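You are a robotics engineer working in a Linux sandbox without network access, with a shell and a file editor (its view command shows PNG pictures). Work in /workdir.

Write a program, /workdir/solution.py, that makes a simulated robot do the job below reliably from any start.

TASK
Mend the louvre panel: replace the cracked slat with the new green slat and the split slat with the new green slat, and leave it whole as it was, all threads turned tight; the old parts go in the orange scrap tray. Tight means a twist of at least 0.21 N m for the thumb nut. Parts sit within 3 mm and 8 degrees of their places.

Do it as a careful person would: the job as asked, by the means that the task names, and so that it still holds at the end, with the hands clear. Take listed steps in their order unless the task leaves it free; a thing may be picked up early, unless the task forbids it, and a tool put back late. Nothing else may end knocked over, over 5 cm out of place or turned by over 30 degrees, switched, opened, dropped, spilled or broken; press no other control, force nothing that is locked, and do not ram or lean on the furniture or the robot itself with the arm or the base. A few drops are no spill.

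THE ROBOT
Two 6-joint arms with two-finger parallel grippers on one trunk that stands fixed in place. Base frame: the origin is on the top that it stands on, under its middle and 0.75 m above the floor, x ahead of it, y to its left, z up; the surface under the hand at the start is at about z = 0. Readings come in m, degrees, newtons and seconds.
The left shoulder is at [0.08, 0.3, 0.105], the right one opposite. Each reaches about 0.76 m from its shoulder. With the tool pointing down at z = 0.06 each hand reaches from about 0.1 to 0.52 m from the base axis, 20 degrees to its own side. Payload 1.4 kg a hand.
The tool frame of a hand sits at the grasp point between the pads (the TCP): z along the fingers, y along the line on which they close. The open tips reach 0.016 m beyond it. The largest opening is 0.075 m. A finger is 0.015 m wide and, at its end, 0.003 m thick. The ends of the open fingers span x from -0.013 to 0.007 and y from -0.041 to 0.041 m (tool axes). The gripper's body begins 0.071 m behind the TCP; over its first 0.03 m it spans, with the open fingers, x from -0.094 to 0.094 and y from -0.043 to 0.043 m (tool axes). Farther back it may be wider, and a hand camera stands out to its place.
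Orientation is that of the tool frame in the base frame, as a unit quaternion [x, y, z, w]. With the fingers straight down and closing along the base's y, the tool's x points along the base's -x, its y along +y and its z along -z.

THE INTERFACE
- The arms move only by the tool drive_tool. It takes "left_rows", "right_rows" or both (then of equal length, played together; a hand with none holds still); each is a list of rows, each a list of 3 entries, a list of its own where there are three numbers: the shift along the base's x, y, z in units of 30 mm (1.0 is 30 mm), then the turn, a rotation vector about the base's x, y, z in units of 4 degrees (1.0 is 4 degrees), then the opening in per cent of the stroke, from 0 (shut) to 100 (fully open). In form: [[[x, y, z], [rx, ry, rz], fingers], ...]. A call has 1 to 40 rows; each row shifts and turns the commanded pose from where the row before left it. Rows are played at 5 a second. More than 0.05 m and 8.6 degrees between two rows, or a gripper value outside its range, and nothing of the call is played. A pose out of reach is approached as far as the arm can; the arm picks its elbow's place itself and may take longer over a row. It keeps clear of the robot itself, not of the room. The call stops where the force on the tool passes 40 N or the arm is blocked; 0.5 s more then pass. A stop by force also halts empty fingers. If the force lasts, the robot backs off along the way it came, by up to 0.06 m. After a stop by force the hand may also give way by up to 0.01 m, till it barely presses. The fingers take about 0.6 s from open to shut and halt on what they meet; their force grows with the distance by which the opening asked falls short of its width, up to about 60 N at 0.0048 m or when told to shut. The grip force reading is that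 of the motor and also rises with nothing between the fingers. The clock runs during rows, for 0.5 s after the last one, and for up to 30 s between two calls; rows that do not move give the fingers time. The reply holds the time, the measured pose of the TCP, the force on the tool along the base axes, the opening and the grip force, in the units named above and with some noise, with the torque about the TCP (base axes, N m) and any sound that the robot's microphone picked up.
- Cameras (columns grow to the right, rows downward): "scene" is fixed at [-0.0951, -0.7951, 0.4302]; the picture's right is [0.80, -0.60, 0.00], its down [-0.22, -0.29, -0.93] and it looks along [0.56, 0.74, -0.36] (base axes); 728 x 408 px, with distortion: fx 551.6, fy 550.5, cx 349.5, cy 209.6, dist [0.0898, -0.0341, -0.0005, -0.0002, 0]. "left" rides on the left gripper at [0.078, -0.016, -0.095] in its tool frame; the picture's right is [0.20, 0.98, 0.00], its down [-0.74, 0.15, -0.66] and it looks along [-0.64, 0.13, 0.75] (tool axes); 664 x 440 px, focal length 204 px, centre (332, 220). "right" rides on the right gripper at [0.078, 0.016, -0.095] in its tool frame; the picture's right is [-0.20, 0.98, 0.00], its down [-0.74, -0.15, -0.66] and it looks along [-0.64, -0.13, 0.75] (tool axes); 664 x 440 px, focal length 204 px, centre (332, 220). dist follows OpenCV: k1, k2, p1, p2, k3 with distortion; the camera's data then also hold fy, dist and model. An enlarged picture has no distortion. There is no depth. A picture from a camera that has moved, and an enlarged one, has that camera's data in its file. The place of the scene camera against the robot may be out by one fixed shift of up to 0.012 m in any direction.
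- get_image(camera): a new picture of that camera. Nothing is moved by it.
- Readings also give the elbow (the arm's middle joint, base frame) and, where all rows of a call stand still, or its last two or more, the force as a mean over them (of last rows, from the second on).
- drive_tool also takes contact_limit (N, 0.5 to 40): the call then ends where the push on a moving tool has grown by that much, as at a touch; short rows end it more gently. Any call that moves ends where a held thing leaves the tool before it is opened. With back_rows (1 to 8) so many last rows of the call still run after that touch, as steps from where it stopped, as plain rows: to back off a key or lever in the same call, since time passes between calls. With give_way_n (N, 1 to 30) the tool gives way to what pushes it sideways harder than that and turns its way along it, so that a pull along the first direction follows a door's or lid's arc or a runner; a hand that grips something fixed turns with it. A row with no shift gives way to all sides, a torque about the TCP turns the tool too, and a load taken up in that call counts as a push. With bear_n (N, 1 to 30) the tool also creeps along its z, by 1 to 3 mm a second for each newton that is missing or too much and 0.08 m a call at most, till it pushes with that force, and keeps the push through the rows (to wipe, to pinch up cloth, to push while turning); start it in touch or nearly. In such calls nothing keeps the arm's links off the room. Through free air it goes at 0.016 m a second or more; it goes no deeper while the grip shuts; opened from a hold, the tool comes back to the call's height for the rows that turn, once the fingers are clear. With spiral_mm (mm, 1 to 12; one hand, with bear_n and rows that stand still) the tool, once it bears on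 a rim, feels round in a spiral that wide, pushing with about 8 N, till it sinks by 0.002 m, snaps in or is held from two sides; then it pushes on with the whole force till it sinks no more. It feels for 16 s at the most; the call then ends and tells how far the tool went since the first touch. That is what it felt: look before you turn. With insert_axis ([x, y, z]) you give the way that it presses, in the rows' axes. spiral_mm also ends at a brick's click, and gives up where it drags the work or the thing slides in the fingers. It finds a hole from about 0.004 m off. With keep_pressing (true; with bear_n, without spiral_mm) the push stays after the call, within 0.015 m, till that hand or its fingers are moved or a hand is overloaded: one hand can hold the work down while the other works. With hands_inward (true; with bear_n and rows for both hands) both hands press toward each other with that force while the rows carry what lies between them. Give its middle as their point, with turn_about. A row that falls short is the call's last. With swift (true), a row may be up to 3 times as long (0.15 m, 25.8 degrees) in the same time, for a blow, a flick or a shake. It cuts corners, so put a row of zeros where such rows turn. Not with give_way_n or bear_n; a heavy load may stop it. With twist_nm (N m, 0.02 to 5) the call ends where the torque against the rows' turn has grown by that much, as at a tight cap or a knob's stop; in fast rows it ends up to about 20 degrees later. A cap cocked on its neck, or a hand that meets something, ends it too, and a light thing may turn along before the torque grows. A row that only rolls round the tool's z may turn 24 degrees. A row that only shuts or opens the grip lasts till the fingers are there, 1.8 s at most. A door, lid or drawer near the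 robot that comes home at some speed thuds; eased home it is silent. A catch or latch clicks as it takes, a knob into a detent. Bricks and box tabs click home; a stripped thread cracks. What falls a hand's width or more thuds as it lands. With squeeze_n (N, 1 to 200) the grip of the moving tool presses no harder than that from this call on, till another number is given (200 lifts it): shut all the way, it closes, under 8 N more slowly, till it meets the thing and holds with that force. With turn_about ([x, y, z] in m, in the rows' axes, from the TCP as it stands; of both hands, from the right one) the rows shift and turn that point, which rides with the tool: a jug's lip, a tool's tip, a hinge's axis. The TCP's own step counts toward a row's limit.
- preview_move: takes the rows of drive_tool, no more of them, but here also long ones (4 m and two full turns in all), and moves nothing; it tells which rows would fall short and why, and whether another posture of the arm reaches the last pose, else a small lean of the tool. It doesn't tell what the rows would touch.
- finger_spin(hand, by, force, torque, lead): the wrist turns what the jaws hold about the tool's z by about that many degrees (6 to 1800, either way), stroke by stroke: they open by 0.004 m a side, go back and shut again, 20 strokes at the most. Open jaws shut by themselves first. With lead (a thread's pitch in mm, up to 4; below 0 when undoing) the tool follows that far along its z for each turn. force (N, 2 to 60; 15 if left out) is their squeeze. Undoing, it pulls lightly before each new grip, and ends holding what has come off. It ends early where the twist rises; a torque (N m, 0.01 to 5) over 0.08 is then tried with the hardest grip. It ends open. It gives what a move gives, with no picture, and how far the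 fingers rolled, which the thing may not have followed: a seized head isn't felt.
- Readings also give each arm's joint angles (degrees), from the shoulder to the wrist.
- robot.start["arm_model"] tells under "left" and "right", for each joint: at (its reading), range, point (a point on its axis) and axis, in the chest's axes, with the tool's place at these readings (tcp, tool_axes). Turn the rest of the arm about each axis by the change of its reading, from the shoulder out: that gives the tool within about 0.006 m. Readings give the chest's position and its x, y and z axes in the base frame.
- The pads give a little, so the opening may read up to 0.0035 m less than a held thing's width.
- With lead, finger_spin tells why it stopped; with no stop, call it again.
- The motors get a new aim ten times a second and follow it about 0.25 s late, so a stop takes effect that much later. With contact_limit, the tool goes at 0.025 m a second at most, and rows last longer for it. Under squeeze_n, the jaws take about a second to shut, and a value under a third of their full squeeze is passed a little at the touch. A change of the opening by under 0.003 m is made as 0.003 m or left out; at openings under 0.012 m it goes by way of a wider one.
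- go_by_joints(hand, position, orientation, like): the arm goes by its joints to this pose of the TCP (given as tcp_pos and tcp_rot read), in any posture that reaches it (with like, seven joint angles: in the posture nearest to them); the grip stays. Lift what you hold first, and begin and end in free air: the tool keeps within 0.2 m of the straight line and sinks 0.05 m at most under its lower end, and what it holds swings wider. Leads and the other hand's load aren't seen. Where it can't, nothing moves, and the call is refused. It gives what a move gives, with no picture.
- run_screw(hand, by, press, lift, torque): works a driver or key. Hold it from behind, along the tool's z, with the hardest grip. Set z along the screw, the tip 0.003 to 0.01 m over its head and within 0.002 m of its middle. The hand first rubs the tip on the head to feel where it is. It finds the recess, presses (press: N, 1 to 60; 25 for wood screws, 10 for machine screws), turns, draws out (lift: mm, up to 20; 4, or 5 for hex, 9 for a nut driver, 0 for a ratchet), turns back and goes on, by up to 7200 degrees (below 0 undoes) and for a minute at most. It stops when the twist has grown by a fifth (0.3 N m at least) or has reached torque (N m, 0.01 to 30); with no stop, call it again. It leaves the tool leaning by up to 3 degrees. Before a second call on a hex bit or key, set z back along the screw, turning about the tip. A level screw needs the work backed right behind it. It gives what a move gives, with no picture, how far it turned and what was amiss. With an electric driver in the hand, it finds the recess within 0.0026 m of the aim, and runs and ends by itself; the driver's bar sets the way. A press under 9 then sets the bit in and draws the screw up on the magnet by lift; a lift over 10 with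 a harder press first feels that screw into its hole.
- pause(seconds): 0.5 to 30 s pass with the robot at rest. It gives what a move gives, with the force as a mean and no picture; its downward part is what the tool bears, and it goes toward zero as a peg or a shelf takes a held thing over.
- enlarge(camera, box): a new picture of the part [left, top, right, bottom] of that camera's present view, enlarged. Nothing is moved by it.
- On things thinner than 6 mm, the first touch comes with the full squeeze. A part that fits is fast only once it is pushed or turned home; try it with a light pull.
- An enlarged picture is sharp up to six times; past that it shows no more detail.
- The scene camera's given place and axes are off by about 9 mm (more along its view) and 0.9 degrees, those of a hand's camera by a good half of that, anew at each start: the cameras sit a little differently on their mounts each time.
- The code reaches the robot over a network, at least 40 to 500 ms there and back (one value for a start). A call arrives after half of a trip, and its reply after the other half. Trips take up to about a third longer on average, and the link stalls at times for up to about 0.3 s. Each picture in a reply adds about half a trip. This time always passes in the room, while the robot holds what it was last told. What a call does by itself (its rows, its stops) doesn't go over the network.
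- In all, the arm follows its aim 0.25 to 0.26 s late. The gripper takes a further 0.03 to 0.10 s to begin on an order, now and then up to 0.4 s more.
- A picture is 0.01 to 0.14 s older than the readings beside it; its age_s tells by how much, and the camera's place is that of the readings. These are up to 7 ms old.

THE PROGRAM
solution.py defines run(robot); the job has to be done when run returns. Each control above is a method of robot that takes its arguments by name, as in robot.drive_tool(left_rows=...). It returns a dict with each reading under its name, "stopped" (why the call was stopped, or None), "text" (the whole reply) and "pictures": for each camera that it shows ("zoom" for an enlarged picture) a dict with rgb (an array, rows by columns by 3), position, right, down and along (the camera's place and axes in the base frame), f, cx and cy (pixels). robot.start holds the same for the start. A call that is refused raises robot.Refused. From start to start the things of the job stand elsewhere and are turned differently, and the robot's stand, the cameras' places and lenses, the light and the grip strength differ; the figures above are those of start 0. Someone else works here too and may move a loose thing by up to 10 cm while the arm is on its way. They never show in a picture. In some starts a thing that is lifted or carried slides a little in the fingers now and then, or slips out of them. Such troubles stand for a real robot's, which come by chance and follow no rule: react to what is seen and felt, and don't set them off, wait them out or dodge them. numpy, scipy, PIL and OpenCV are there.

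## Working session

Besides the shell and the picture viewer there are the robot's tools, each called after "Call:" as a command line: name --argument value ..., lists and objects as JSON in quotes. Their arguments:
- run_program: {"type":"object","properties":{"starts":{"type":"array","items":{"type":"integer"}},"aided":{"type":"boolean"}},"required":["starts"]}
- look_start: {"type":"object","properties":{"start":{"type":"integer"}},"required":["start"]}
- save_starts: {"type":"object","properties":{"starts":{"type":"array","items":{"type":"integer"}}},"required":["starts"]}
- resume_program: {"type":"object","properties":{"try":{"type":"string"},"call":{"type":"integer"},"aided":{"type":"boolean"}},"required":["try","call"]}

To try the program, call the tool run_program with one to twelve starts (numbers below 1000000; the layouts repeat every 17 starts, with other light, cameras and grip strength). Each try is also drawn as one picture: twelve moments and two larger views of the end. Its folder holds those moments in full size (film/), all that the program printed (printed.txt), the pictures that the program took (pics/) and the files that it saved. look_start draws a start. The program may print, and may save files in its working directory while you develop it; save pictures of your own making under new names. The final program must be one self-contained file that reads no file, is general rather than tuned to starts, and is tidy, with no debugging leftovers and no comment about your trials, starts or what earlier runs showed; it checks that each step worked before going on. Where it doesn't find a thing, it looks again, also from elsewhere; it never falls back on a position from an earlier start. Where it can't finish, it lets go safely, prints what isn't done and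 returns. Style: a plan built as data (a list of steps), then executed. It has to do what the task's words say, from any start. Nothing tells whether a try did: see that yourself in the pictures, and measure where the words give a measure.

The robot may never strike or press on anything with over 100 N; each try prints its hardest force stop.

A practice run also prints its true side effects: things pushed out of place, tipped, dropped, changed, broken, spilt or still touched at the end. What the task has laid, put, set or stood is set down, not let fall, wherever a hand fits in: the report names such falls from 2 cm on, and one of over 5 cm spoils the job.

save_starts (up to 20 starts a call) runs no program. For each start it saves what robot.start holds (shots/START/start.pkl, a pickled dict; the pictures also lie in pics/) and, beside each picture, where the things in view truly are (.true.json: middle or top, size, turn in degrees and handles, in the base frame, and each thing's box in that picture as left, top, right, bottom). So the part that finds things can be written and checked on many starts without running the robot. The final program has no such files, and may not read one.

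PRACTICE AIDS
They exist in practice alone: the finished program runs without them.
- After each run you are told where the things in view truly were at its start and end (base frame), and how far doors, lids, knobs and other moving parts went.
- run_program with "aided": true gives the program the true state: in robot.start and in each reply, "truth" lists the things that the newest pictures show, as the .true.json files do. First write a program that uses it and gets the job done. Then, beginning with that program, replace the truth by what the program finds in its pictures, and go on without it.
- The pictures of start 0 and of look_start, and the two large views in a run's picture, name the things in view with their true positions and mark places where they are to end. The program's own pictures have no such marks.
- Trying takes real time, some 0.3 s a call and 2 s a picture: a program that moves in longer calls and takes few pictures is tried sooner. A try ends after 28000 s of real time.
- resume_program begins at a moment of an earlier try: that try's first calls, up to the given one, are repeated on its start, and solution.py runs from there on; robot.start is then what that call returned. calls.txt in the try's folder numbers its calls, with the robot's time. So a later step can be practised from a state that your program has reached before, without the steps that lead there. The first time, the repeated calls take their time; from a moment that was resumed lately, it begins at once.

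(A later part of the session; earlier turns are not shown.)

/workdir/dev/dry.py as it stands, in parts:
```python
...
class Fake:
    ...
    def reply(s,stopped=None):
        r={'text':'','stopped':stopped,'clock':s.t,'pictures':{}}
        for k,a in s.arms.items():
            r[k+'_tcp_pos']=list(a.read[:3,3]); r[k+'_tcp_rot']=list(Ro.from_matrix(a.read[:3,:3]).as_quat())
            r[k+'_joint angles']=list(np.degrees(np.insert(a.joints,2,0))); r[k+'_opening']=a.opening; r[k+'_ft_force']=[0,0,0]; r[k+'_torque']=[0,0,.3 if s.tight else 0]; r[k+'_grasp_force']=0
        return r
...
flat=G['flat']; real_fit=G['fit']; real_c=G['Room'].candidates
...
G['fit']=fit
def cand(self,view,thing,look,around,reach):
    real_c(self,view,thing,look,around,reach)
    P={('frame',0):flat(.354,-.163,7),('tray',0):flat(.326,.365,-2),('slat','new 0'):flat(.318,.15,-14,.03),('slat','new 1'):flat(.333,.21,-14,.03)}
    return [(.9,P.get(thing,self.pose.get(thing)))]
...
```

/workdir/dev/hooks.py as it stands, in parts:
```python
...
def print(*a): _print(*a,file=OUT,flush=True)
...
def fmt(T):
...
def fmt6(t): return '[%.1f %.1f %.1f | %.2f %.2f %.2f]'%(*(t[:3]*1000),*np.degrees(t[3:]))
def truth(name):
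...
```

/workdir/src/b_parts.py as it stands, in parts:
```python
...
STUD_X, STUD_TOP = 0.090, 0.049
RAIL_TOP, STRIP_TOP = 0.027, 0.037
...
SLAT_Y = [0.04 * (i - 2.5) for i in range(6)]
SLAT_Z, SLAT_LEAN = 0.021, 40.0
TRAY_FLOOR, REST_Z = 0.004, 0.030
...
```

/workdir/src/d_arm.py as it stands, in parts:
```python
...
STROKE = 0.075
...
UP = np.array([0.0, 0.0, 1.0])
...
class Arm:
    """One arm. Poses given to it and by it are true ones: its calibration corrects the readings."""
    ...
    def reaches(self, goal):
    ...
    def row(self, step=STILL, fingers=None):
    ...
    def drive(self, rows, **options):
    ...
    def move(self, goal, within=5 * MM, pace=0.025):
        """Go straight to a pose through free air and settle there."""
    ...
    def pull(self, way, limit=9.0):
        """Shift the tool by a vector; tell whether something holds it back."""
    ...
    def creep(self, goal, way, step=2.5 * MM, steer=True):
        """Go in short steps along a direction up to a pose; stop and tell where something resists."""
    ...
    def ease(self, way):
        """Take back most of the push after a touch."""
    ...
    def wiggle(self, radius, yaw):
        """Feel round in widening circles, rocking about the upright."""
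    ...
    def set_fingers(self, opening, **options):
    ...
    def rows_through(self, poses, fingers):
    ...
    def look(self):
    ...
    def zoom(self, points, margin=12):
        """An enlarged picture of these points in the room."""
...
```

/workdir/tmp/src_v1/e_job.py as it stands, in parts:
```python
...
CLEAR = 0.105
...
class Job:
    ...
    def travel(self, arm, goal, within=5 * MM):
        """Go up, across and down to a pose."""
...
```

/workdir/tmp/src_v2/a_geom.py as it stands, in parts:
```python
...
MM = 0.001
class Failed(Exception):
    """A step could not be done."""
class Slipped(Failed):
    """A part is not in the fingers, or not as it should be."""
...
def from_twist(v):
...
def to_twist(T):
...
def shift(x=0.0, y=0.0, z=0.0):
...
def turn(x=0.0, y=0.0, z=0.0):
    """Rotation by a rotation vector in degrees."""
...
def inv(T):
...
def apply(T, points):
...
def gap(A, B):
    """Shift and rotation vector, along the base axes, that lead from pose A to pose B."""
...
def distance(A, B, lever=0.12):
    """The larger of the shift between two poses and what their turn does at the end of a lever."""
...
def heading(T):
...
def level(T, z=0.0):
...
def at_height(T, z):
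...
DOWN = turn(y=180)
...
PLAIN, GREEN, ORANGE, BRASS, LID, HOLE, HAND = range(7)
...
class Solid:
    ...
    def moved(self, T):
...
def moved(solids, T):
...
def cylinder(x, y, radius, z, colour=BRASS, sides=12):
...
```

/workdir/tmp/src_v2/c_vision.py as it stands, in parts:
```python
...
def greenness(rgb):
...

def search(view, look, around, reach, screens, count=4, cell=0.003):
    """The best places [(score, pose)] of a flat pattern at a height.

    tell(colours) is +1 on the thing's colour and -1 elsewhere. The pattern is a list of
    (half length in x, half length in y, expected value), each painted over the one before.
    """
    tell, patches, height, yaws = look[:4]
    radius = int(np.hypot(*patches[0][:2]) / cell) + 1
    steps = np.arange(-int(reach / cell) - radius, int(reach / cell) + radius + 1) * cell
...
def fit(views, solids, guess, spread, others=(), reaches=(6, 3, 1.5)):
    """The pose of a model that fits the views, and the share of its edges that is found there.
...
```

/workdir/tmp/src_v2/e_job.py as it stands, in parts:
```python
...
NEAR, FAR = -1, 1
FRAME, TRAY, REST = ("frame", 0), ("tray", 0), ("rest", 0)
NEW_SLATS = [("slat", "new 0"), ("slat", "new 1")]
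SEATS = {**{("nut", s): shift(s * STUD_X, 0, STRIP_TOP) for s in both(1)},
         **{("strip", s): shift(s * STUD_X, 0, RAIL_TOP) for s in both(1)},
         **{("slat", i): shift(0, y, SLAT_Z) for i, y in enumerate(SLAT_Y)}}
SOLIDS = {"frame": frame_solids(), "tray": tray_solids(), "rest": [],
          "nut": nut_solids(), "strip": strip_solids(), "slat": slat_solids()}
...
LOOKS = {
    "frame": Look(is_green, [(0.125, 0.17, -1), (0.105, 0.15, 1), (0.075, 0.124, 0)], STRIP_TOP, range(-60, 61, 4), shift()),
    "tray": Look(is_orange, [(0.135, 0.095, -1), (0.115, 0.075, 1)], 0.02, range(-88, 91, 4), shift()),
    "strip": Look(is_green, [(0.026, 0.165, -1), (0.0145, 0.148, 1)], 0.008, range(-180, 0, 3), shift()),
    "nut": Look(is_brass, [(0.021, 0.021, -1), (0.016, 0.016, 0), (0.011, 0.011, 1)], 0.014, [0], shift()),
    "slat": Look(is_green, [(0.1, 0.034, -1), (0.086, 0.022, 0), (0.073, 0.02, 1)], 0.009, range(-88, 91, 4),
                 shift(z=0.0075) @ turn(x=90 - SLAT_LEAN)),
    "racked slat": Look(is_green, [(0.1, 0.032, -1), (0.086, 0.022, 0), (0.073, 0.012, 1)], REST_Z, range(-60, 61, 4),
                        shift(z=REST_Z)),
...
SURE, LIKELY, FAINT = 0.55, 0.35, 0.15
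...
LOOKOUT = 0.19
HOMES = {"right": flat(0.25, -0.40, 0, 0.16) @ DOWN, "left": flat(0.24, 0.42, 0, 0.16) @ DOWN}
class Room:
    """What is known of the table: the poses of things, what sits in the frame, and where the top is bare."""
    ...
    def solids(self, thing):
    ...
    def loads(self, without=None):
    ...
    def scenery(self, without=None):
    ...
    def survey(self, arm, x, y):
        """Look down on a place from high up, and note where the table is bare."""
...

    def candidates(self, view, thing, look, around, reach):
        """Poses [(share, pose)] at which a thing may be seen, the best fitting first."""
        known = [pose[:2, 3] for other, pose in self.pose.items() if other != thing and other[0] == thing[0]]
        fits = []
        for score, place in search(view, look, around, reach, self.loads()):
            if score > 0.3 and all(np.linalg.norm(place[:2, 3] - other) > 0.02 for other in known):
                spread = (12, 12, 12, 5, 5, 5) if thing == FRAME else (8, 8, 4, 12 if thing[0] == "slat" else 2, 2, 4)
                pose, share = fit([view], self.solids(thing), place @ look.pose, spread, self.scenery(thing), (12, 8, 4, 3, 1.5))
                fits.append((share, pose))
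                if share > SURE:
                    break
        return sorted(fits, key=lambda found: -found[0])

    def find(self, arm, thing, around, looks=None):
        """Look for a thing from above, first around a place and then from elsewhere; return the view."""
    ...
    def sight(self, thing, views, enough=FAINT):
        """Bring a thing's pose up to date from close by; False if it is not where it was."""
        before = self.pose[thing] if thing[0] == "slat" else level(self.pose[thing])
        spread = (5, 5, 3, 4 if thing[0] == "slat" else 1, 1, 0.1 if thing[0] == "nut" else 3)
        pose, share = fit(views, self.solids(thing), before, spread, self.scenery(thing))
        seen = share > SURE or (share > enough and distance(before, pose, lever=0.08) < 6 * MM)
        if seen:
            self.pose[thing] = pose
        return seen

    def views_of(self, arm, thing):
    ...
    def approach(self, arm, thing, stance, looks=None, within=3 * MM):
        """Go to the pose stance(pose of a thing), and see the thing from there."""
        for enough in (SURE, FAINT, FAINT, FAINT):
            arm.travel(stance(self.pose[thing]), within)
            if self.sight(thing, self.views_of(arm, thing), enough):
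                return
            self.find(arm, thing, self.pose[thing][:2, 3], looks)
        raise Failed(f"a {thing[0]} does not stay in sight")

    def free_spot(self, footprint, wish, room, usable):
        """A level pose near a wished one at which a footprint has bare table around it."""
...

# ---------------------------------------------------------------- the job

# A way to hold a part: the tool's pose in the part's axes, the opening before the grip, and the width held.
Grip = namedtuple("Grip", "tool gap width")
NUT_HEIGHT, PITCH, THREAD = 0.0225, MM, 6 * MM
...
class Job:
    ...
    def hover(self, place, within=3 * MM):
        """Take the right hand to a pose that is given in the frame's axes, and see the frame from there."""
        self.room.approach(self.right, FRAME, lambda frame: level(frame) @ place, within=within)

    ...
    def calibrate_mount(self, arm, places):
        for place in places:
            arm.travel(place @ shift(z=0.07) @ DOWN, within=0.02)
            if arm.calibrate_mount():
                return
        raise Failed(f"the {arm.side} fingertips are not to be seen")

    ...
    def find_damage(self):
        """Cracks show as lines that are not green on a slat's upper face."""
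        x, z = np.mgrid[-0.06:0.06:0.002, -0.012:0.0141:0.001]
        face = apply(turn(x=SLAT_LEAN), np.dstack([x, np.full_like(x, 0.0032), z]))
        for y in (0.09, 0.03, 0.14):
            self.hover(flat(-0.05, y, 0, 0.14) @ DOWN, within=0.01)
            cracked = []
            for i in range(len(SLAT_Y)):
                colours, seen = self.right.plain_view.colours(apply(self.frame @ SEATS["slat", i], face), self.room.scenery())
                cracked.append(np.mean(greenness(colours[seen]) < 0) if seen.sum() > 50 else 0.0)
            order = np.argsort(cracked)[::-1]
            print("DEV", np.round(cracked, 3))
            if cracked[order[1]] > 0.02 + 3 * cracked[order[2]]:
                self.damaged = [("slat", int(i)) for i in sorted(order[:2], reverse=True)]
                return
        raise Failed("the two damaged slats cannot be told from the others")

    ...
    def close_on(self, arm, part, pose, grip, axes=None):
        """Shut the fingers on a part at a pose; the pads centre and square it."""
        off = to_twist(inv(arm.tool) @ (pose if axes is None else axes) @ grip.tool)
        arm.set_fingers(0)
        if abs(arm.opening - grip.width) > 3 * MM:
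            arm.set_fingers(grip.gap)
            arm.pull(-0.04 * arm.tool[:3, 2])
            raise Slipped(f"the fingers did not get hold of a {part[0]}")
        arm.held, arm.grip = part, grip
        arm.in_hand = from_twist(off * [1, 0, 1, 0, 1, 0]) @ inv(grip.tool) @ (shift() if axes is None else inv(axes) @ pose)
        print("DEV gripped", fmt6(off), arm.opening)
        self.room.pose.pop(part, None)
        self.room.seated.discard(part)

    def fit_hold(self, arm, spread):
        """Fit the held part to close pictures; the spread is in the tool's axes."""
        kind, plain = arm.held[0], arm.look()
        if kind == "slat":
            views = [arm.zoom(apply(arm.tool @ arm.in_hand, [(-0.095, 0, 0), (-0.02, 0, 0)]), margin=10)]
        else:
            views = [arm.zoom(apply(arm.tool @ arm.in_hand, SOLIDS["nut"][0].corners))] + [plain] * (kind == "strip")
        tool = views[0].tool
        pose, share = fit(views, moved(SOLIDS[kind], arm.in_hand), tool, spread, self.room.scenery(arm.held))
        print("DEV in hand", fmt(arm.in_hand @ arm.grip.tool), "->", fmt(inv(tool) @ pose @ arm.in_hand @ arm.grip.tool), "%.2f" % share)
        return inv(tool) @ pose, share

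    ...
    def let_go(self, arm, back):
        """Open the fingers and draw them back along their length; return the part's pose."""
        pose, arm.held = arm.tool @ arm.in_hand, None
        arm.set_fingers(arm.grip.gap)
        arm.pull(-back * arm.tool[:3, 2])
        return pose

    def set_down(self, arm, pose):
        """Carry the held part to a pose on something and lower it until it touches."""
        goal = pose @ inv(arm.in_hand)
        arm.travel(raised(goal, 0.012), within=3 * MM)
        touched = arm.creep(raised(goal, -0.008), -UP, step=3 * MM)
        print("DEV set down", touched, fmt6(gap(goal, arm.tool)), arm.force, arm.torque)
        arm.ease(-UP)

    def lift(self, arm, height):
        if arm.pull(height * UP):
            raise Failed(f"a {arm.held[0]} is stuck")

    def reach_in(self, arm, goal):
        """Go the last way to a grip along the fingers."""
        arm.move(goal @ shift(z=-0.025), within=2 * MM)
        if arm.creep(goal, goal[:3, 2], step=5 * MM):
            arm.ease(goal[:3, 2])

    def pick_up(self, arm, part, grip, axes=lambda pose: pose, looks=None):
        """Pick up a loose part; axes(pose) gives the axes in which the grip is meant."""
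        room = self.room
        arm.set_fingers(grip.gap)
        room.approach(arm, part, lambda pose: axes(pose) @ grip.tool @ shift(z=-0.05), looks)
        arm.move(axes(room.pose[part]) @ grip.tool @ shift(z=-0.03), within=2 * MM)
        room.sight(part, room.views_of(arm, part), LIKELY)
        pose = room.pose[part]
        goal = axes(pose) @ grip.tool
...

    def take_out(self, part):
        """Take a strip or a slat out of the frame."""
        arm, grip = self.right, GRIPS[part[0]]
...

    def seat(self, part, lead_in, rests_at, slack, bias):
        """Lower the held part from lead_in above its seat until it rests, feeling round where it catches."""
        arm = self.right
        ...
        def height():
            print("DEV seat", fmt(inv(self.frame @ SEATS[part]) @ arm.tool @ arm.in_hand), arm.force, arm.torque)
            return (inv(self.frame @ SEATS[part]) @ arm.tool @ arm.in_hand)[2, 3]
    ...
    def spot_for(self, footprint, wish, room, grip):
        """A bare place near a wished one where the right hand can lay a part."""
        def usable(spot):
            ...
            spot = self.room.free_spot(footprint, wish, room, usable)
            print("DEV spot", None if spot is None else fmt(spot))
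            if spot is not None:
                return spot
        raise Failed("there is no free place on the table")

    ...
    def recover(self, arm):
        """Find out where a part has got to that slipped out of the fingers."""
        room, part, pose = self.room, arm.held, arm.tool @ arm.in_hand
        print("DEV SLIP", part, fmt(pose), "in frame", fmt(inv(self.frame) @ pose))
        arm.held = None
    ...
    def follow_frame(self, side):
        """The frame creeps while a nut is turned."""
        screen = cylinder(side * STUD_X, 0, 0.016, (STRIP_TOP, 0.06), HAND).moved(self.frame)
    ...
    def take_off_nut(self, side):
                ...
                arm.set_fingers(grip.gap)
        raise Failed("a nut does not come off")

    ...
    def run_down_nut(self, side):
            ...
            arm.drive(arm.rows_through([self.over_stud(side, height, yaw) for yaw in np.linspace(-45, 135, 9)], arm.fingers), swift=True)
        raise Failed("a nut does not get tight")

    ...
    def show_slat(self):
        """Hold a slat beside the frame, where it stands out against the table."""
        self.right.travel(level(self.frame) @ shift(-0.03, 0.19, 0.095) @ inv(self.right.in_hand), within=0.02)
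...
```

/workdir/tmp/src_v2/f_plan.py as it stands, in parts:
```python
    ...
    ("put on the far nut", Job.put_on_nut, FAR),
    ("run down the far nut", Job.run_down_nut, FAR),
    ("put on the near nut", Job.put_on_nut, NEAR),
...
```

```bash
cd /workdir && python3 - <<'E'
s=open('src/e_job.py').read()
a=s.index("\n# ---------------------------------------------------------------- the job")
open('src/e_room.py','w').write(s[:a])
import os; os.remove('src/e_job.py'); os.rename('src/f_plan.py','src/g_plan.py')
def sub(f,a,b):
    s=open(f).read(); assert s.count(a)==1,(f,a); open(f,'w').write(s.replace(a,b))
p='src/e_room.py'
sub(p,'''    def candidates(self, view, thing, look, around, reach):''','''    def candidates(self, view, thing, look, around, reach, count=4):''')
sub(p,"search(view, look, around, reach, self.loads()):","search(view, look, around, reach, self.loads(), count):")
sub(p,'''        before = self.pose[thing] if thing[0] == "slat" else level(self.pose[thing])
''','''        before = self.pose[thing]
        if thing[0] != "slat":
            before = level(before, before[2, 3] * (thing[0] in ("nut", "strip")))
''')
sub(p,"seen = share > SURE or (share > enough and distance(before, pose, lever=0.08) < 6 * MM)","seen = share > SURE or (share > enough and distance(before, pose, lever=0.08) < 5 * MM)")
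sub(p,"for enough in (SURE, FAINT, FAINT, FAINT):","for enough in (LIKELY, FAINT, FAINT, FAINT):")
p='src/c_vision.py'
sub(p,"def search(view, look, around, reach, screens, count=4, cell=0.003):","def search(view, look, around, reach, screens, count, cell=0.003):")
E
cat > src/f_job.py <<'E'

# ---------------------------------------------------------------- the job

# A way to hold a part: the tool's pose in the part's axes, the opening before the grip, and the width held.
Grip = namedtuple("Grip", "tool gap width")
GRIPS = {
    "nut": Grip(flat(0, 0, 90, 0.018) @ DOWN, 0.038, 0.0268),
    "strip": Grip(flat(0, -0.012, 90, 0.0188) @ DOWN, 0.038, 0.028),
    "slat": Grip(turn(x=SLAT_LEAN) @ shift(-0.015, 0, 0.0197) @ DOWN, 0.016, 0.005),
}
SIDE_GRIP = Grip(shift(z=0.0095) @ DOWN, 0.06, 0.042)
PAD_PLANE = np.array([1, 0, 1, 0, 1, 0])
TURNING_HEIGHT, CARRYING_HEIGHT = 0.0225, 0.074
PITCH, THREAD = MM, 6 * MM
LOOSEN, TIGHTEN = (-45, 135), (135, -45)
TIGHT = 0.3


def raised(pose, height):
    return shift(z=height) @ pose


class Job:
    def __init__(self, robot):
        self.right, self.left = Arm(robot, "right"), Arm(robot, "left")
        self.room = Room([self.right, self.left])
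        self.damaged = []
        self.unscrewed = set()

    @property
    def frame(self):
        return self.room.pose[FRAME]

    def hover(self, place, within=3 * MM):
        """Take the right hand to a pose that is given in the frame's axes, and see the frame from there."""
        self.room.approach(self.right, FRAME, lambda frame: level(frame) @ place, within=within)

    def go_home(self, arm):
        arm.travel(HOMES[arm.side], within=0.02)

    # getting ready

    def first_sight(self, arm, stance, around):
        """Find the frame with an arm whose wrist may be off by some degrees; return the view, if it is there."""
        arm.errors = np.zeros(12)
        arm.travel(stance, within=0.02)
        view, found = arm.look(), []
        for wrist in ((0, 0), (4, 0), (-4, 0), (0, 4), (0, -4), (4, 4), (4, -4), (-4, 4), (-4, -4)):
            arm.errors[3:5] = np.radians(wrist)
            found += [(share, inv(view.camera) @ pose)
                      for share, pose in self.room.candidates(view, FRAME, LOOKS["frame"], around, 0.2, count=1)]
        arm.errors = np.zeros(12)
        share, seen = max(found, key=lambda entry: entry[0], default=(0, None))
        if share < LIKELY:
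            return None
        self.room.pose[FRAME] = arm.calibrate_joints([(view, seen)])[0]
        return view, seen

    def calibrate_mount(self, arm, places):
        for place in places:
            arm.travel(place @ shift(z=0.07) @ DOWN, within=0.02)
            if arm.calibrate_mount():
                return
        raise Failed(f"the {arm.side} fingertips are not to be seen")

    def calibrate_joints(self, arm, first, viewpoints):
        """Look at the frame from several sides; tell whether the views agree."""
        room, sightings, misfit = self.room, [first], np.inf
        for x, y, z, yaw, roll in viewpoints:
            arm.travel(self.frame @ flat(x, y, yaw, z) @ turn(x=roll) @ DOWN, within=0.02)
            view = arm.look()
            pose, share = fit([view], room.solids(FRAME), self.frame, (10, 10, 10, 3, 3, 3), reaches=(10, 5, 3, 1.5))
            if share > LIKELY:
                sightings.append((view, inv(view.camera) @ pose))
                room.pose[FRAME], misfit = arm.calibrate_joints(sightings)
        print("DEV", len(sightings), misfit, np.degrees(arm.errors).round(2), fmt6(gap(arm.given_mount, arm.mount)))
        return len(sightings) > len(viewpoints) / 2 + 1 and misfit < 2

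    def calibrate_right(self):
        arm = self.right
        viewpoints = [(-0.09, -0.02, 0.11, -20, 0), (-0.08, 0, 0.11, 90, 0), (0.07, 0, 0.10, 80, 0), (0.07, 0, 0.10, 0, 0),
                      (0, 0.10, 0.12, 0, 35), (0, -0.06, 0.12, 0, 35), (-0.04, 0.08, 0.14, 0, 0)]
        bare_places = [flat(-0.02, 0.175, 90), flat(-0.04, -0.225), flat(-0.02, -0.26, 90), flat(-0.04, 0.23)]
        for x, y in ((0.26, -0.17), (0.22, -0.24), (0.29, -0.10), (0.26, -0.33), (0.26, 0.0)):
            first = self.first_sight(arm, flat(x, y, 0, LOOKOUT) @ DOWN, (x + 0.08, y))
            if first:
                self.calibrate_mount(arm, [self.frame @ place for place in bare_places])
                self.room.pose[FRAME] = arm.calibrate_joints([first])[0]
                if self.calibrate_joints(arm, first, viewpoints):
                    return
        raise Failed("the right arm does not get a clear sight of the frame")

    def calibrate_left(self):
        arm, room = self.left, self.room
        self.go_home(self.right)
        self.calibrate_mount(arm, [flat(x, y) for x, y in ((0.27, 0.36), (0.16, 0.06), (0.38, 0.02), (0.2, 0.45))])
        viewpoints = [(-0.1, 0.15, 0.11, -30, 0), (-0.04, 0.05, 0.13, 0, -30), (-0.12, 0.2, 0.12, -55, 0),
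                      (-0.02, 0.2, 0.12, 0, -35), (-0.1, 0.15, 0.12, 30, 0)]
        frame = level(self.frame)
        for x, y in ((-0.1, 0.14), (-0.06, 0.1), (-0.12, 0.18)):
            first = self.first_sight(arm, frame @ flat(x, y, -10, 0.17) @ DOWN, frame[:2, 3])
            if first and self.calibrate_joints(arm, first, viewpoints):
                arm.base, room.pose[FRAME] = frame @ inv(self.frame), frame
                return
        raise Failed("the left arm does not get a clear sight of the frame")

    def find_damage(self):
        """Cracks show as lines that are not green on a slat's upper face."""
        x, z = np.mgrid[-0.06:0.06:0.002, -0.012:0.0141:0.001]
        face = apply(turn(x=SLAT_LEAN), np.dstack([x, np.full_like(x, 0.0032), z]))
        for y in (0.09, 0.03, 0.14):
            self.hover(flat(-0.05, y, 0, 0.14) @ DOWN, within=0.01)
            cracked = []
            for i in range(len(SLAT_Y)):
                colours, seen = self.right.plain_view.colours(apply(self.frame @ SEATS["slat", i], face), self.room.scenery())
                cracked.append(np.mean(greenness(colours[seen]) < 0) if seen.sum() > 50 else 0.0)
            order = np.argsort(cracked)[::-1]
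            print("DEV", np.round(cracked, 3))
            if cracked[order[1]] > 0.02 + 3 * cracked[order[2]]:
                self.damaged = [("slat", int(i)) for i in sorted(order[:2], reverse=True)]
                return
        raise Failed("the two damaged slats cannot be told from the others")

    def find_supplies(self):
        room = self.room
        room.find(self.left, TRAY, (0.3, 0.34))
        for slat in NEW_SLATS:
            room.find(self.left, slat, (0.3, 0.2), ["racked slat"])
        near, far = sorted((room.pose[slat] for slat in NEW_SLATS), key=lambda pose: pose[1, 3])
        room.pose.update({NEW_SLATS[0]: near, NEW_SLATS[1]: far, REST: level(near) @ shift(y=0.5 * distance(near, far))})
        self.go_home(self.left)

    # taking hold and letting go

    def close_on(self, arm, part, pose, grip, axes=None):
        """Shut the fingers on a part at a pose; the pads centre and square it."""
        axes = pose if axes is None else axes
        off = to_twist(inv(arm.tool) @ axes @ grip.tool)
        arm.set_fingers(0)
        if abs(arm.opening - grip.width) > 3 * MM:
            arm.set_fingers(grip.gap)
            arm.pull(-0.04 * arm.tool[:3, 2])
            raise Slipped(f"the fingers did not get hold of a {part[0]}")
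        arm.held, arm.grip = part, grip
        arm.in_hand = from_twist(off * PAD_PLANE) @ inv(grip.tool) @ inv(axes) @ pose
        print("DEV gripped", fmt6(off), arm.opening)
        self.room.pose.pop(part, None)
        self.room.seated.discard(part)

    def inspect_hold(self, arm, enough=FAINT):
        """See in close pictures how the held part lies in the fingers."""
        kind, plain = arm.held[0], arm.look()
        in_hand = from_twist(to_twist(arm.in_hand @ arm.grip.tool) * PAD_PLANE) @ inv(arm.grip.tool)
        if kind == "slat":
            views = [arm.zoom(apply(arm.tool @ in_hand, [(-0.095, 0, 0), (-0.02, 0, 0)]), margin=10)]
        else:
            views = [arm.zoom(apply(arm.tool @ in_hand, SOLIDS["nut"][0].corners))] + [plain] * (kind == "strip")
        tool = views[0].tool
        spread = (3, 0.3, 5, 0.1, 0.3 if kind == "nut" else 1.5, 0.3)
        pose, share = fit(views, moved(SOLIDS[kind], in_hand), tool, spread, self.room.scenery(arm.held))
        print("DEV in hand", fmt(arm.in_hand @ arm.grip.tool), "->", fmt(inv(tool) @ pose @ in_hand @ arm.grip.tool), "%.2f" % share)
        if share > enough:
            arm.in_hand = inv(tool) @ pose @ in_hand
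        return share > enough

    def let_go(self, arm, back):
        """Open the fingers and draw them back along their length; return the part's pose."""
        pose, arm.held = arm.tool @ arm.in_hand, None
        arm.set_fingers(arm.grip.gap)
        arm.pull(-back * arm.tool[:3, 2])
        return pose

    def set_down(self, arm, pose):
        """Carry the held part to a pose on something and lower it until it touches."""
        goal = pose @ inv(arm.in_hand)
        arm.travel(raised(goal, 0.014), within=3 * MM)
        touched = arm.creep(raised(goal, -0.01), -UP, step=3 * MM)
        print("DEV set down", touched, fmt6(gap(goal, arm.tool)), arm.force, arm.torque)
        arm.ease(-UP)

    def lift(self, arm, height):
        if arm.pull(height * UP):
            raise Failed(f"a {arm.held[0]} is stuck")

    def reach_in(self, arm, goal):
        """Go the last way to a grip along the fingers."""
        arm.move(goal @ shift(z=-0.025), within=2 * MM)
        if arm.creep(goal, goal[:3, 2], step=5 * MM):
            arm.ease(goal[:3, 2])

    def pick_up(self, arm, part, grip, axes=lambda pose: pose, looks=None):
        """Pick up a loose part; axes(pose) gives the axes in which the grip is meant."""
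        room = self.room
        arm.set_fingers(grip.gap)
        room.approach(arm, part, lambda pose: axes(pose) @ grip.tool @ shift(z=-0.05), looks)
        arm.move(axes(room.pose[part]) @ grip.tool @ shift(z=-0.03), within=2 * MM)
        room.sight(part, room.views_of(arm, part), LIKELY)
        pose = room.pose[part]
        goal = axes(pose) @ grip.tool
        if grip is SIDE_GRIP:
            self.reach_in(arm, raised(goal, 0.003))
            arm.creep(raised(goal, -0.006), -UP, step=1.5 * MM)
            arm.ease(-UP)
        else:
            self.reach_in(arm, goal)
        self.close_on(arm, part, axes(pose) if part[0] == "nut" else pose, grip, axes(pose))
        self.lift(arm, 0.02 if part[0] == "nut" else 0.04)

    def take_out(self, part):
        """Take a strip or a slat out of the frame."""
        arm, grip = self.right, GRIPS[part[0]]
        place = SEATS[part] @ grip.tool
        arm.set_fingers(grip.gap)
        self.hover(place @ shift(z=-0.05))
        arm.move(self.frame @ place @ shift(z=-0.028), within=2 * MM)
        self.room.sight(FRAME, [arm.look()])
        self.reach_in(arm, self.frame @ place)
        self.close_on(arm, part, self.frame @ SEATS[part], grip)
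        self.lift(arm, 0.04)

    def put_in(self, seat, lead_in, rests_at, slack, bias):
        """Lower the held part from lead_in above its seat until it rests, feeling round where it catches."""
        arm = self.right

        def tool(height):
            return raised(SEATS[seat], height) @ bias @ inv(arm.in_hand)

        def height():
            print("DEV seat", fmt(inv(self.frame @ SEATS[seat]) @ arm.tool @ arm.in_hand), arm.force, arm.torque)
            return (inv(self.frame @ SEATS[seat]) @ arm.tool @ arm.in_hand)[2, 3]

        for _ in range(4):
            self.hover(tool(lead_in + 0.012))
            self.inspect_hold(arm, LIKELY)
            arm.move(self.frame @ tool(lead_in + 0.008), within=2 * MM)
            self.room.sight(FRAME, [arm.look()])
            arm.creep(self.frame @ tool(lead_in), -UP, step=4 * MM)
            height()
            bottom = self.frame @ tool(rests_at - 0.006)
            arm.creep(bottom, -UP)
            for radius in (1.5, 2.5, 3.5, 3.5):
                if height() < rests_at + 2 * MM:
                    break
                arm.wiggle(radius * MM, 0.3 * radius)
                if arm.force[2] < 4:
                    arm.creep(bottom, -UP, steer=False)
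            if height() < rests_at + slack:
                arm.ease(-UP)
                self.let_go(arm, 0.03)
                self.room.seated.add(seat)
                return
            self.lift(arm, lead_in + 0.01 - height())
        raise Failed(f"a {seat[0]} does not go into its seat")

    def spot_for(self, footprint, wish, room, grip):
        """A bare place near a wished one where the right hand can lay a part."""
        def usable(spot):
            return self.right.reaches(spot @ grip) and self.right.reaches(raised(spot @ grip, 0.06))

        for dy in (0, -0.08, 0.08):
            self.room.survey(self.right, wish[0, 3] - 0.05, wish[1, 3] + dy)
            spot = self.room.free_spot(footprint, wish, room, usable)
            print("DEV spot", None if spot is None else fmt(spot))
            if spot is not None:
                return spot
        raise Failed("there is no free place on the table")

    def lay_aside(self, spot):
        part = self.right.held
        self.set_down(self.right, spot)
        pose = self.let_go(self.right, 0.035)
        self.room.pose[part] = level(pose, pose[2, 3] - spot[2, 3]) @ LOOKS[part[0]].pose

    def recover(self, arm):
        """Find out where a part has got to that slipped out of the fingers."""
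        room, part, pose = self.room, arm.held, arm.tool @ arm.in_hand
        print("DEV SLIP", part, fmt(pose), "in frame", fmt(inv(self.frame) @ pose))
        arm.held = None
        arm.set_fingers(STROKE)
        arm.look()
        arm.travel(at_height(arm.tool, 0.13), within=0.02)
        arm.look()
        room.survey(arm, *pose[:2, 3])
        print("DEV", truth(part[0]))
        if part in SEATS and np.linalg.norm(gap(pose, self.frame @ SEATS[part])[:2]) < 0.01:
            room.seated.add(part)
            return
        room.find(arm, part, pose[:2, 3])

    # nuts

    def over_stud(self, side, height, yaw):
        return self.frame @ SEATS["nut", side] @ flat(0, 0, yaw, TURNING_HEIGHT + height) @ DOWN

    def follow_frame(self, side):
        """The frame creeps while a nut is turned."""
        screen = cylinder(side * STUD_X, 0, 0.016, (STRIP_TOP, 0.06), HAND).moved(self.frame)
        pose, share = fit([self.right.look()], self.room.solids(FRAME), level(self.frame), (5, 5, 3, 1, 1, 3), [screen])
        if share > FAINT:
            self.room.pose[FRAME] = pose

    def stroke_rows(self, side, height, yaws, home, count):
        """Go to the nut; return the rows that turn it, drawing the frame toward home, and those that come back."""
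        arm = self.right
        self.follow_frame(side)
        arm.move(self.over_stud(side, height, yaws[0]), within=1.5 * MM, pace=5 * MM)
        draw = (home - self.frame @ SEATS["nut", side])[:2, 3]
        draw = np.r_[draw * min(1, 2 * MM / (np.linalg.norm(draw) + 1e-9)), PITCH * (yaws[1] - yaws[0]) / 360]
        path = [shift(*(u * draw)) @ self.over_stud(side, height, yaws[0] + u * (yaws[1] - yaws[0]))
                for u in np.linspace(0, 1, count + 1)]
        return [arm.row(fingers=0)] + arm.rows_through(path, 0) + [arm.row(fingers=0)]

    def turn_back(self, side, height, yaw):
        """Open the fingers and turn them round the nut."""
        arm = self.right
        path = [self.over_stud(side, height, a) for a in np.linspace(self.hand_yaw(), yaw, 9)]
        if arm.drive([arm.row(), *arm.rows_through(path, arm.fingers), arm.row()], swift=True)["stopped"]:
            raise Failed("the hand was stopped beside a nut")

    def hand_yaw(self):
        return (heading(inv(self.frame) @ self.right.tool @ inv(DOWN)) + 135) % 360 - 135

    def nut_corner(self, side, spot):
        """Nuts go along their strip and never across the louvres, where a fall would lose them."""
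        y = np.clip((inv(self.frame) @ spot)[1, 3], -0.18, 0.18)
        return level(self.frame) @ flat(side * STUD_X, y, 90, CARRYING_HEIGHT) @ DOWN

    def take_off_nut(self, side):
        arm, nut, grip = self.right, ("nut", side), GRIPS["nut"]
        if nut not in self.room.seated:
            return
        wish = level(self.frame) @ (shift(-0.155, 0.04) if side == NEAR else shift(0.12, 0.2))
        spot = self.spot_for((0.02, 0.02), wish, 0.025, grip.tool)
        arm.set_fingers(grip.gap)
        self.hover(SEATS[nut] @ flat(0, 0, LOOSEN[0], 0.048) @ DOWN)
        home = self.frame @ SEATS[nut]
        strokes = 0 if nut in self.unscrewed else round(2 * THREAD / PITCH) + 1
        for _ in range(6):
            for left in range(strokes, 0, -1):
                height = THREAD - (left - 1) * PITCH / 2
                arm.drive(self.stroke_rows(side, height, LOOSEN, home, 10), swift=True)
                self.turn_back(side, height, LOOSEN[0] if left > 1 else 90)
            self.follow_frame(side)
            arm.move(self.over_stud(side, THREAD, 90), pace=5 * MM)
            loose = raised(self.frame @ SEATS[nut], THREAD)
            arm.move(loose @ grip.tool, within=MM, pace=5 * MM)
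            self.close_on(arm, nut, loose, grip)
            if not arm.pull(0.013 * UP, limit=5):
                self.unscrewed.add(nut)
                arm.move(self.nut_corner(side, spot), within=0.01, pace=0.015)
                arm.move(at_height(spot @ grip.tool, CARRYING_HEIGHT), within=0.01, pace=0.015)
                arm.move(raised(spot @ grip.tool, 0.02))
                self.inspect_hold(arm)
                return self.lay_aside(spot)
            arm.held, strokes = None, 2
            self.room.seated.add(nut)
            arm.set_fingers(grip.gap)
            self.turn_back(side, THREAD, LOOSEN[0])
        raise Failed("a nut does not come off")

    def put_on_nut(self, side):
        arm, nut = self.right, ("nut", side)
        if nut in self.room.seated:
            return
        self.pick_up(arm, nut, GRIPS["nut"], lambda pose: flat(*pose[:2, 3], heading(self.frame), pose[2, 3]))
        self.inspect_hold(arm)
        arm.move(at_height(arm.tool, CARRYING_HEIGHT + 0.003), within=0.005)
        for corner in (self.nut_corner(side, arm.tool), self.nut_corner(side, self.frame)):
            arm.move(raised(corner, 0.003), within=0.008, pace=0.015)
        self.put_in(nut, STUD_TOP - STRIP_TOP + 2 * MM, THREAD, 2.5 * MM, shift())

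    def twist_home(self, side, height):
        """Turn the gripped nut on in small steps; tell whether it has got tight."""
        arm = self.right
        for count in range(25):
            yaw = self.hand_yaw()
            if yaw < TIGHTEN[1] - 5 or (count > 4 and arm.torque[2] < 0.08):
                break
            arm.drive(arm.rows_through([self.over_stud(side, height, a) for a in (yaw, yaw - 2)], 0) + [arm.row(fingers=0)] * 3)
            arm.look()
            print("DEV tighten %.1f" % self.hand_yaw(), arm.force, arm.torque, truth("frame"), truth("nut"))
            if arm.torque[2] > TIGHT:
                return True
        return False

    def tighten_nut(self, side):
        arm, nut = self.right, ("nut", side)
        self.hover(SEATS[nut] @ flat(0, 0, TIGHTEN[0], 0.055) @ DOWN)
        home = self.frame @ SEATS[nut]
        for count in range(22):
            height = max(THREAD - count * PITCH / 2, 0)
            stopped = arm.drive(self.stroke_rows(side, height, TIGHTEN, home, 30), twist_nm=0.12)["stopped"]
            print("DEV stroke", count, "%.1f" % self.hand_yaw(), arm.torque, truth("nut"))
            if stopped and self.twist_home(side, height):
                arm.set_fingers(GRIPS["nut"].gap)
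                arm.pull(0.03 * UP)
                return
            self.turn_back(side, height, TIGHTEN[0])
        raise Failed("a nut does not get tight")

    # strips

    def take_off_strip(self, side):
        strip = ("strip", side)
        if strip not in self.room.seated:
            return
        spot = self.spot_for((0.0145, 0.148), flat(0.32, -0.42 + 0.035 * side, -90), 0.02, GRIPS["strip"].tool)
        self.take_out(strip)
        self.right.travel(flat(0.3, -0.27, 45, CLEAR) @ DOWN, within=0.02)
        self.right.travel(raised(spot @ GRIPS["strip"].tool, 0.03))
        self.inspect_hold(self.right)
        self.lay_aside(spot)

    def put_on_strip(self, side):
        strip = ("strip", side)
        if strip in self.room.seated:
            return
        self.pick_up(self.right, strip, GRIPS["strip"], lambda pose: level(pose, pose[2, 3]))
        self.inspect_hold(self.right)
        self.right.travel(flat(0.3, -0.27, 45, CLEAR) @ DOWN, within=0.02)
        self.put_in(strip, STUD_TOP - RAIL_TOP + 2 * MM, 0, 2.5 * MM, shift(side * 0.4 * MM))

    # slats

    def show_slat(self):
        """Hold a slat beside the frame, where it stands out against the table."""
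        self.right.travel(level(self.frame) @ shift(-0.03, 0.19, 0.08) @ inv(self.right.in_hand), within=0.02)
        self.inspect_hold(self.right)

    def take_out_slat(self, k):
        slat, upright = self.damaged[k], shift(0, 0.008, 0.0185)
        if slat not in self.room.seated:
            return
        spot = self.spot_for((0.09, 0.036), level(self.frame) @ shift(-0.02, 0.2), 0.03, upright @ GRIPS["slat"].tool)
        self.take_out(slat)
        self.show_slat()
        self.lay_aside(spot @ upright)
        self.room.pose[slat] = spot @ LOOKS["slat"].pose

    def scrap_slat(self, k):
        arm, room, slat = self.left, self.room, self.damaged[k]
        self.go_home(self.right)
        self.pick_up(arm, slat, SIDE_GRIP, lambda pose: level(pose, pose[2, 3]))
        place = shift(0, 0.03 - 0.06 * k, TRAY_FLOOR)
        room.approach(arm, TRAY, lambda tray: level(tray) @ place @ shift(-0.07, 0, 0.11) @ DOWN)
        goal = level(room.pose[TRAY]) @ place @ shift(z=0.0075) @ SIDE_GRIP.tool
        self.set_down(arm, goal @ arm.in_hand)
        arm.grip = SIDE_GRIP._replace(gap=0.049)
        room.pose["slat", f"old {k}"] = self.let_go(arm, 0.05)
        self.go_home(arm)
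        arm.look()

    def put_in_slat(self, k):
        self.pick_up(self.right, NEW_SLATS[k], GRIPS["slat"], looks=["racked slat"])
        self.show_slat()
        self.put_in(self.damaged[k], 0.028, 0, 6 * MM, shift())
        self.room.sight(FRAME, [self.right.look()])

E
sed -i 's/Job.run_down_nut/Job.tighten_nut/; s/run down the/tighten the/' src/g_plan.py
python3 - <<'E'
s=open('/workdir/dev/dry.py').read()
s=s.replace("def cand(self,view,thing,look,around,reach):\n    real_c(self,view,thing,look,around,reach)","def cand(self,view,thing,look,around,reach,count=4):\n    real_c(self,view,thing,look,around,reach,count)")
s=s.replace("r[k+'_torque']=[0,0,.3 if s.tight else 0]","r[k+'_torque']=[0,0,.35 if s.tight else 0]")
open('/workdir/dev/dry.py','w').write(s)
E
python3 mk.py && time python3 dev/dry.py; grep -n "spot\|FAILED" tmp/dry/out.txt
```

```text
dry run ended, clock 915.0000000000459
15:DEV spot [196.0 -144.0 0.0 | 0.00 0.00 7.00]
20:DEV spot [332.0 32.0 0.0 | 0.00 0.00 7.00]
26:DEV spot [316.0 -456.0 0.0 | -0.00 -0.00 -98.00]
31:DEV spot [320.0 -396.0 0.0 | -0.00 -0.00 -98.00]
36:DEV spot [200.0 32.0 0.0 | 0.00 0.00 7.00]
53:DEV spot [200.0 32.0 0.0 | 0.00 0.00 7.00]
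real	0m16.175s
user	0m20.178s
sys	0m0.353s
```

```bash
cd /workdir && ls && wc -l src/*.py dev/*.py mk.py && cat mk.py && cat dev/run.py
```

```text
dev
kin.py
mk.py
pics
runs
shots
solution.py
src
start0
tile.py
tmp
topview.py
   161 src/a_geom.py
    65 src/b_parts.py
   227 src/c_vision.py
   259 src/d_arm.py
   135 src/e_room.py
   458 src/f_job.py
    24 src/g_plan.py
    44 dev/base.py
    56 dev/dry.py
    15 dev/e1.py
    54 dev/e2.py
    41 dev/e3.py
    40 dev/e4.py
   114 dev/fit.py
    67 dev/hooks.py
    52 dev/off.py
    26 dev/run.py
     8 dev/show.py
    17 dev/t1.py
    14 dev/t10.py
    10 dev/t11.py
    18 dev/t12.py
    19 dev/t13.py
    34 dev/t14.py
    49 dev/t2.py
    34 dev/t3.py
    23 dev/t4.py
     6 dev/t5.py
    54 dev/t6.py
    15 dev/t7.py
     3 dev/t8.py
    25 dev/t9.py
    78 dev/vis.py
     7 mk.py
  2252 total
"""mk.py [run call] [last=N] [extra.py]: build a development solution.py"""
import sys,glob,base64,ast
a=sys.argv[1:]; last=[x for x in a if x.startswith('last=')]; extra=[x for x in a if x.endswith('.py')]; a=[x for x in a if x not in last+extra]
res=None
if a: res=(int(a[1]),base64.b64encode(open(f'runs/{a[0]}/state_{int(a[1]):04d}.pkl','rb').read()).decode())
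s=''.join(open(f).read() for f in sorted(glob.glob('src/*.py')))+'\n'+open('dev/hooks.py').read()+''.join(open(f).read() for f in extra)+f'RESUME={res!r}\nLAST={last[0][5:] if last else None}\n'+open('dev/run.py').read()
ast.parse(s); open('solution.py','w').write(s)
import base64
KEEP=('errors','mount','given_mount','fingers','base','held','in_hand','grip')
def _plain(v): return ('GRIP',tuple(v)) if isinstance(v,Grip) else v
def _dump(job,k):
    st={'step':k,'job':{n:v for n,v in job.__dict__.items() if n not in('right','left','room')},'room':{n:v for n,v in job.room.__dict__.items() if n!='arms'},
        'arms':{s:{n:_plain(v) for n,v in getattr(job,s).__dict__.items() if n in KEEP} for s in('right','left')}}
    pickle.dump(st,open('state_%04d.pkl'%DEV['calls'],'wb'))
def run(robot):
    robot=Spy(robot); job=Job(robot); first=0; t0=time.time(); DEV['job']=job
    if RESUME:
        DEV['calls']=RESUME[0]; st=pickle.loads(base64.b64decode(RESUME[1])); first=st['step']; job.__dict__.update(st['job']); job.room.__dict__.update(st['room'])
        for s in st['arms']: getattr(job,s).__dict__.update({n:Grip(*v[1]) if isinstance(v,tuple) and v[0]=='GRIP' else v for n,v in st['arms'][s].items()})
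    for k,(name,step,*args) in list(enumerate(PLAN))[first:LAST]:
        _dump(job,k); print('=== step %d %s: call %d, clock %.0f, real %.0f'%(k,name,DEV['calls'],DEV['clock'],time.time()-t0))
        try:
            for attempt in range(4):
                try: step(job,*args); break
                except Slipped as e:
                    print('SLIPPED',e); _print('SLIPPED',name,e)
                    for arm in(job.right,job.left):
                        if arm.held: job.recover(arm)
            else: raise Failed('too many slips')
        except Failed as e:
            print('FAILED',e); _print('FAILED',name,e); return
    _dump(job,k+1); print('=== end: call %d, clock %.0f, real %.0f'%(DEV['calls'],DEV['clock'],time.time()-t0))
    print({k:fmt(v) for k,v in job.room.pose.items()})
```

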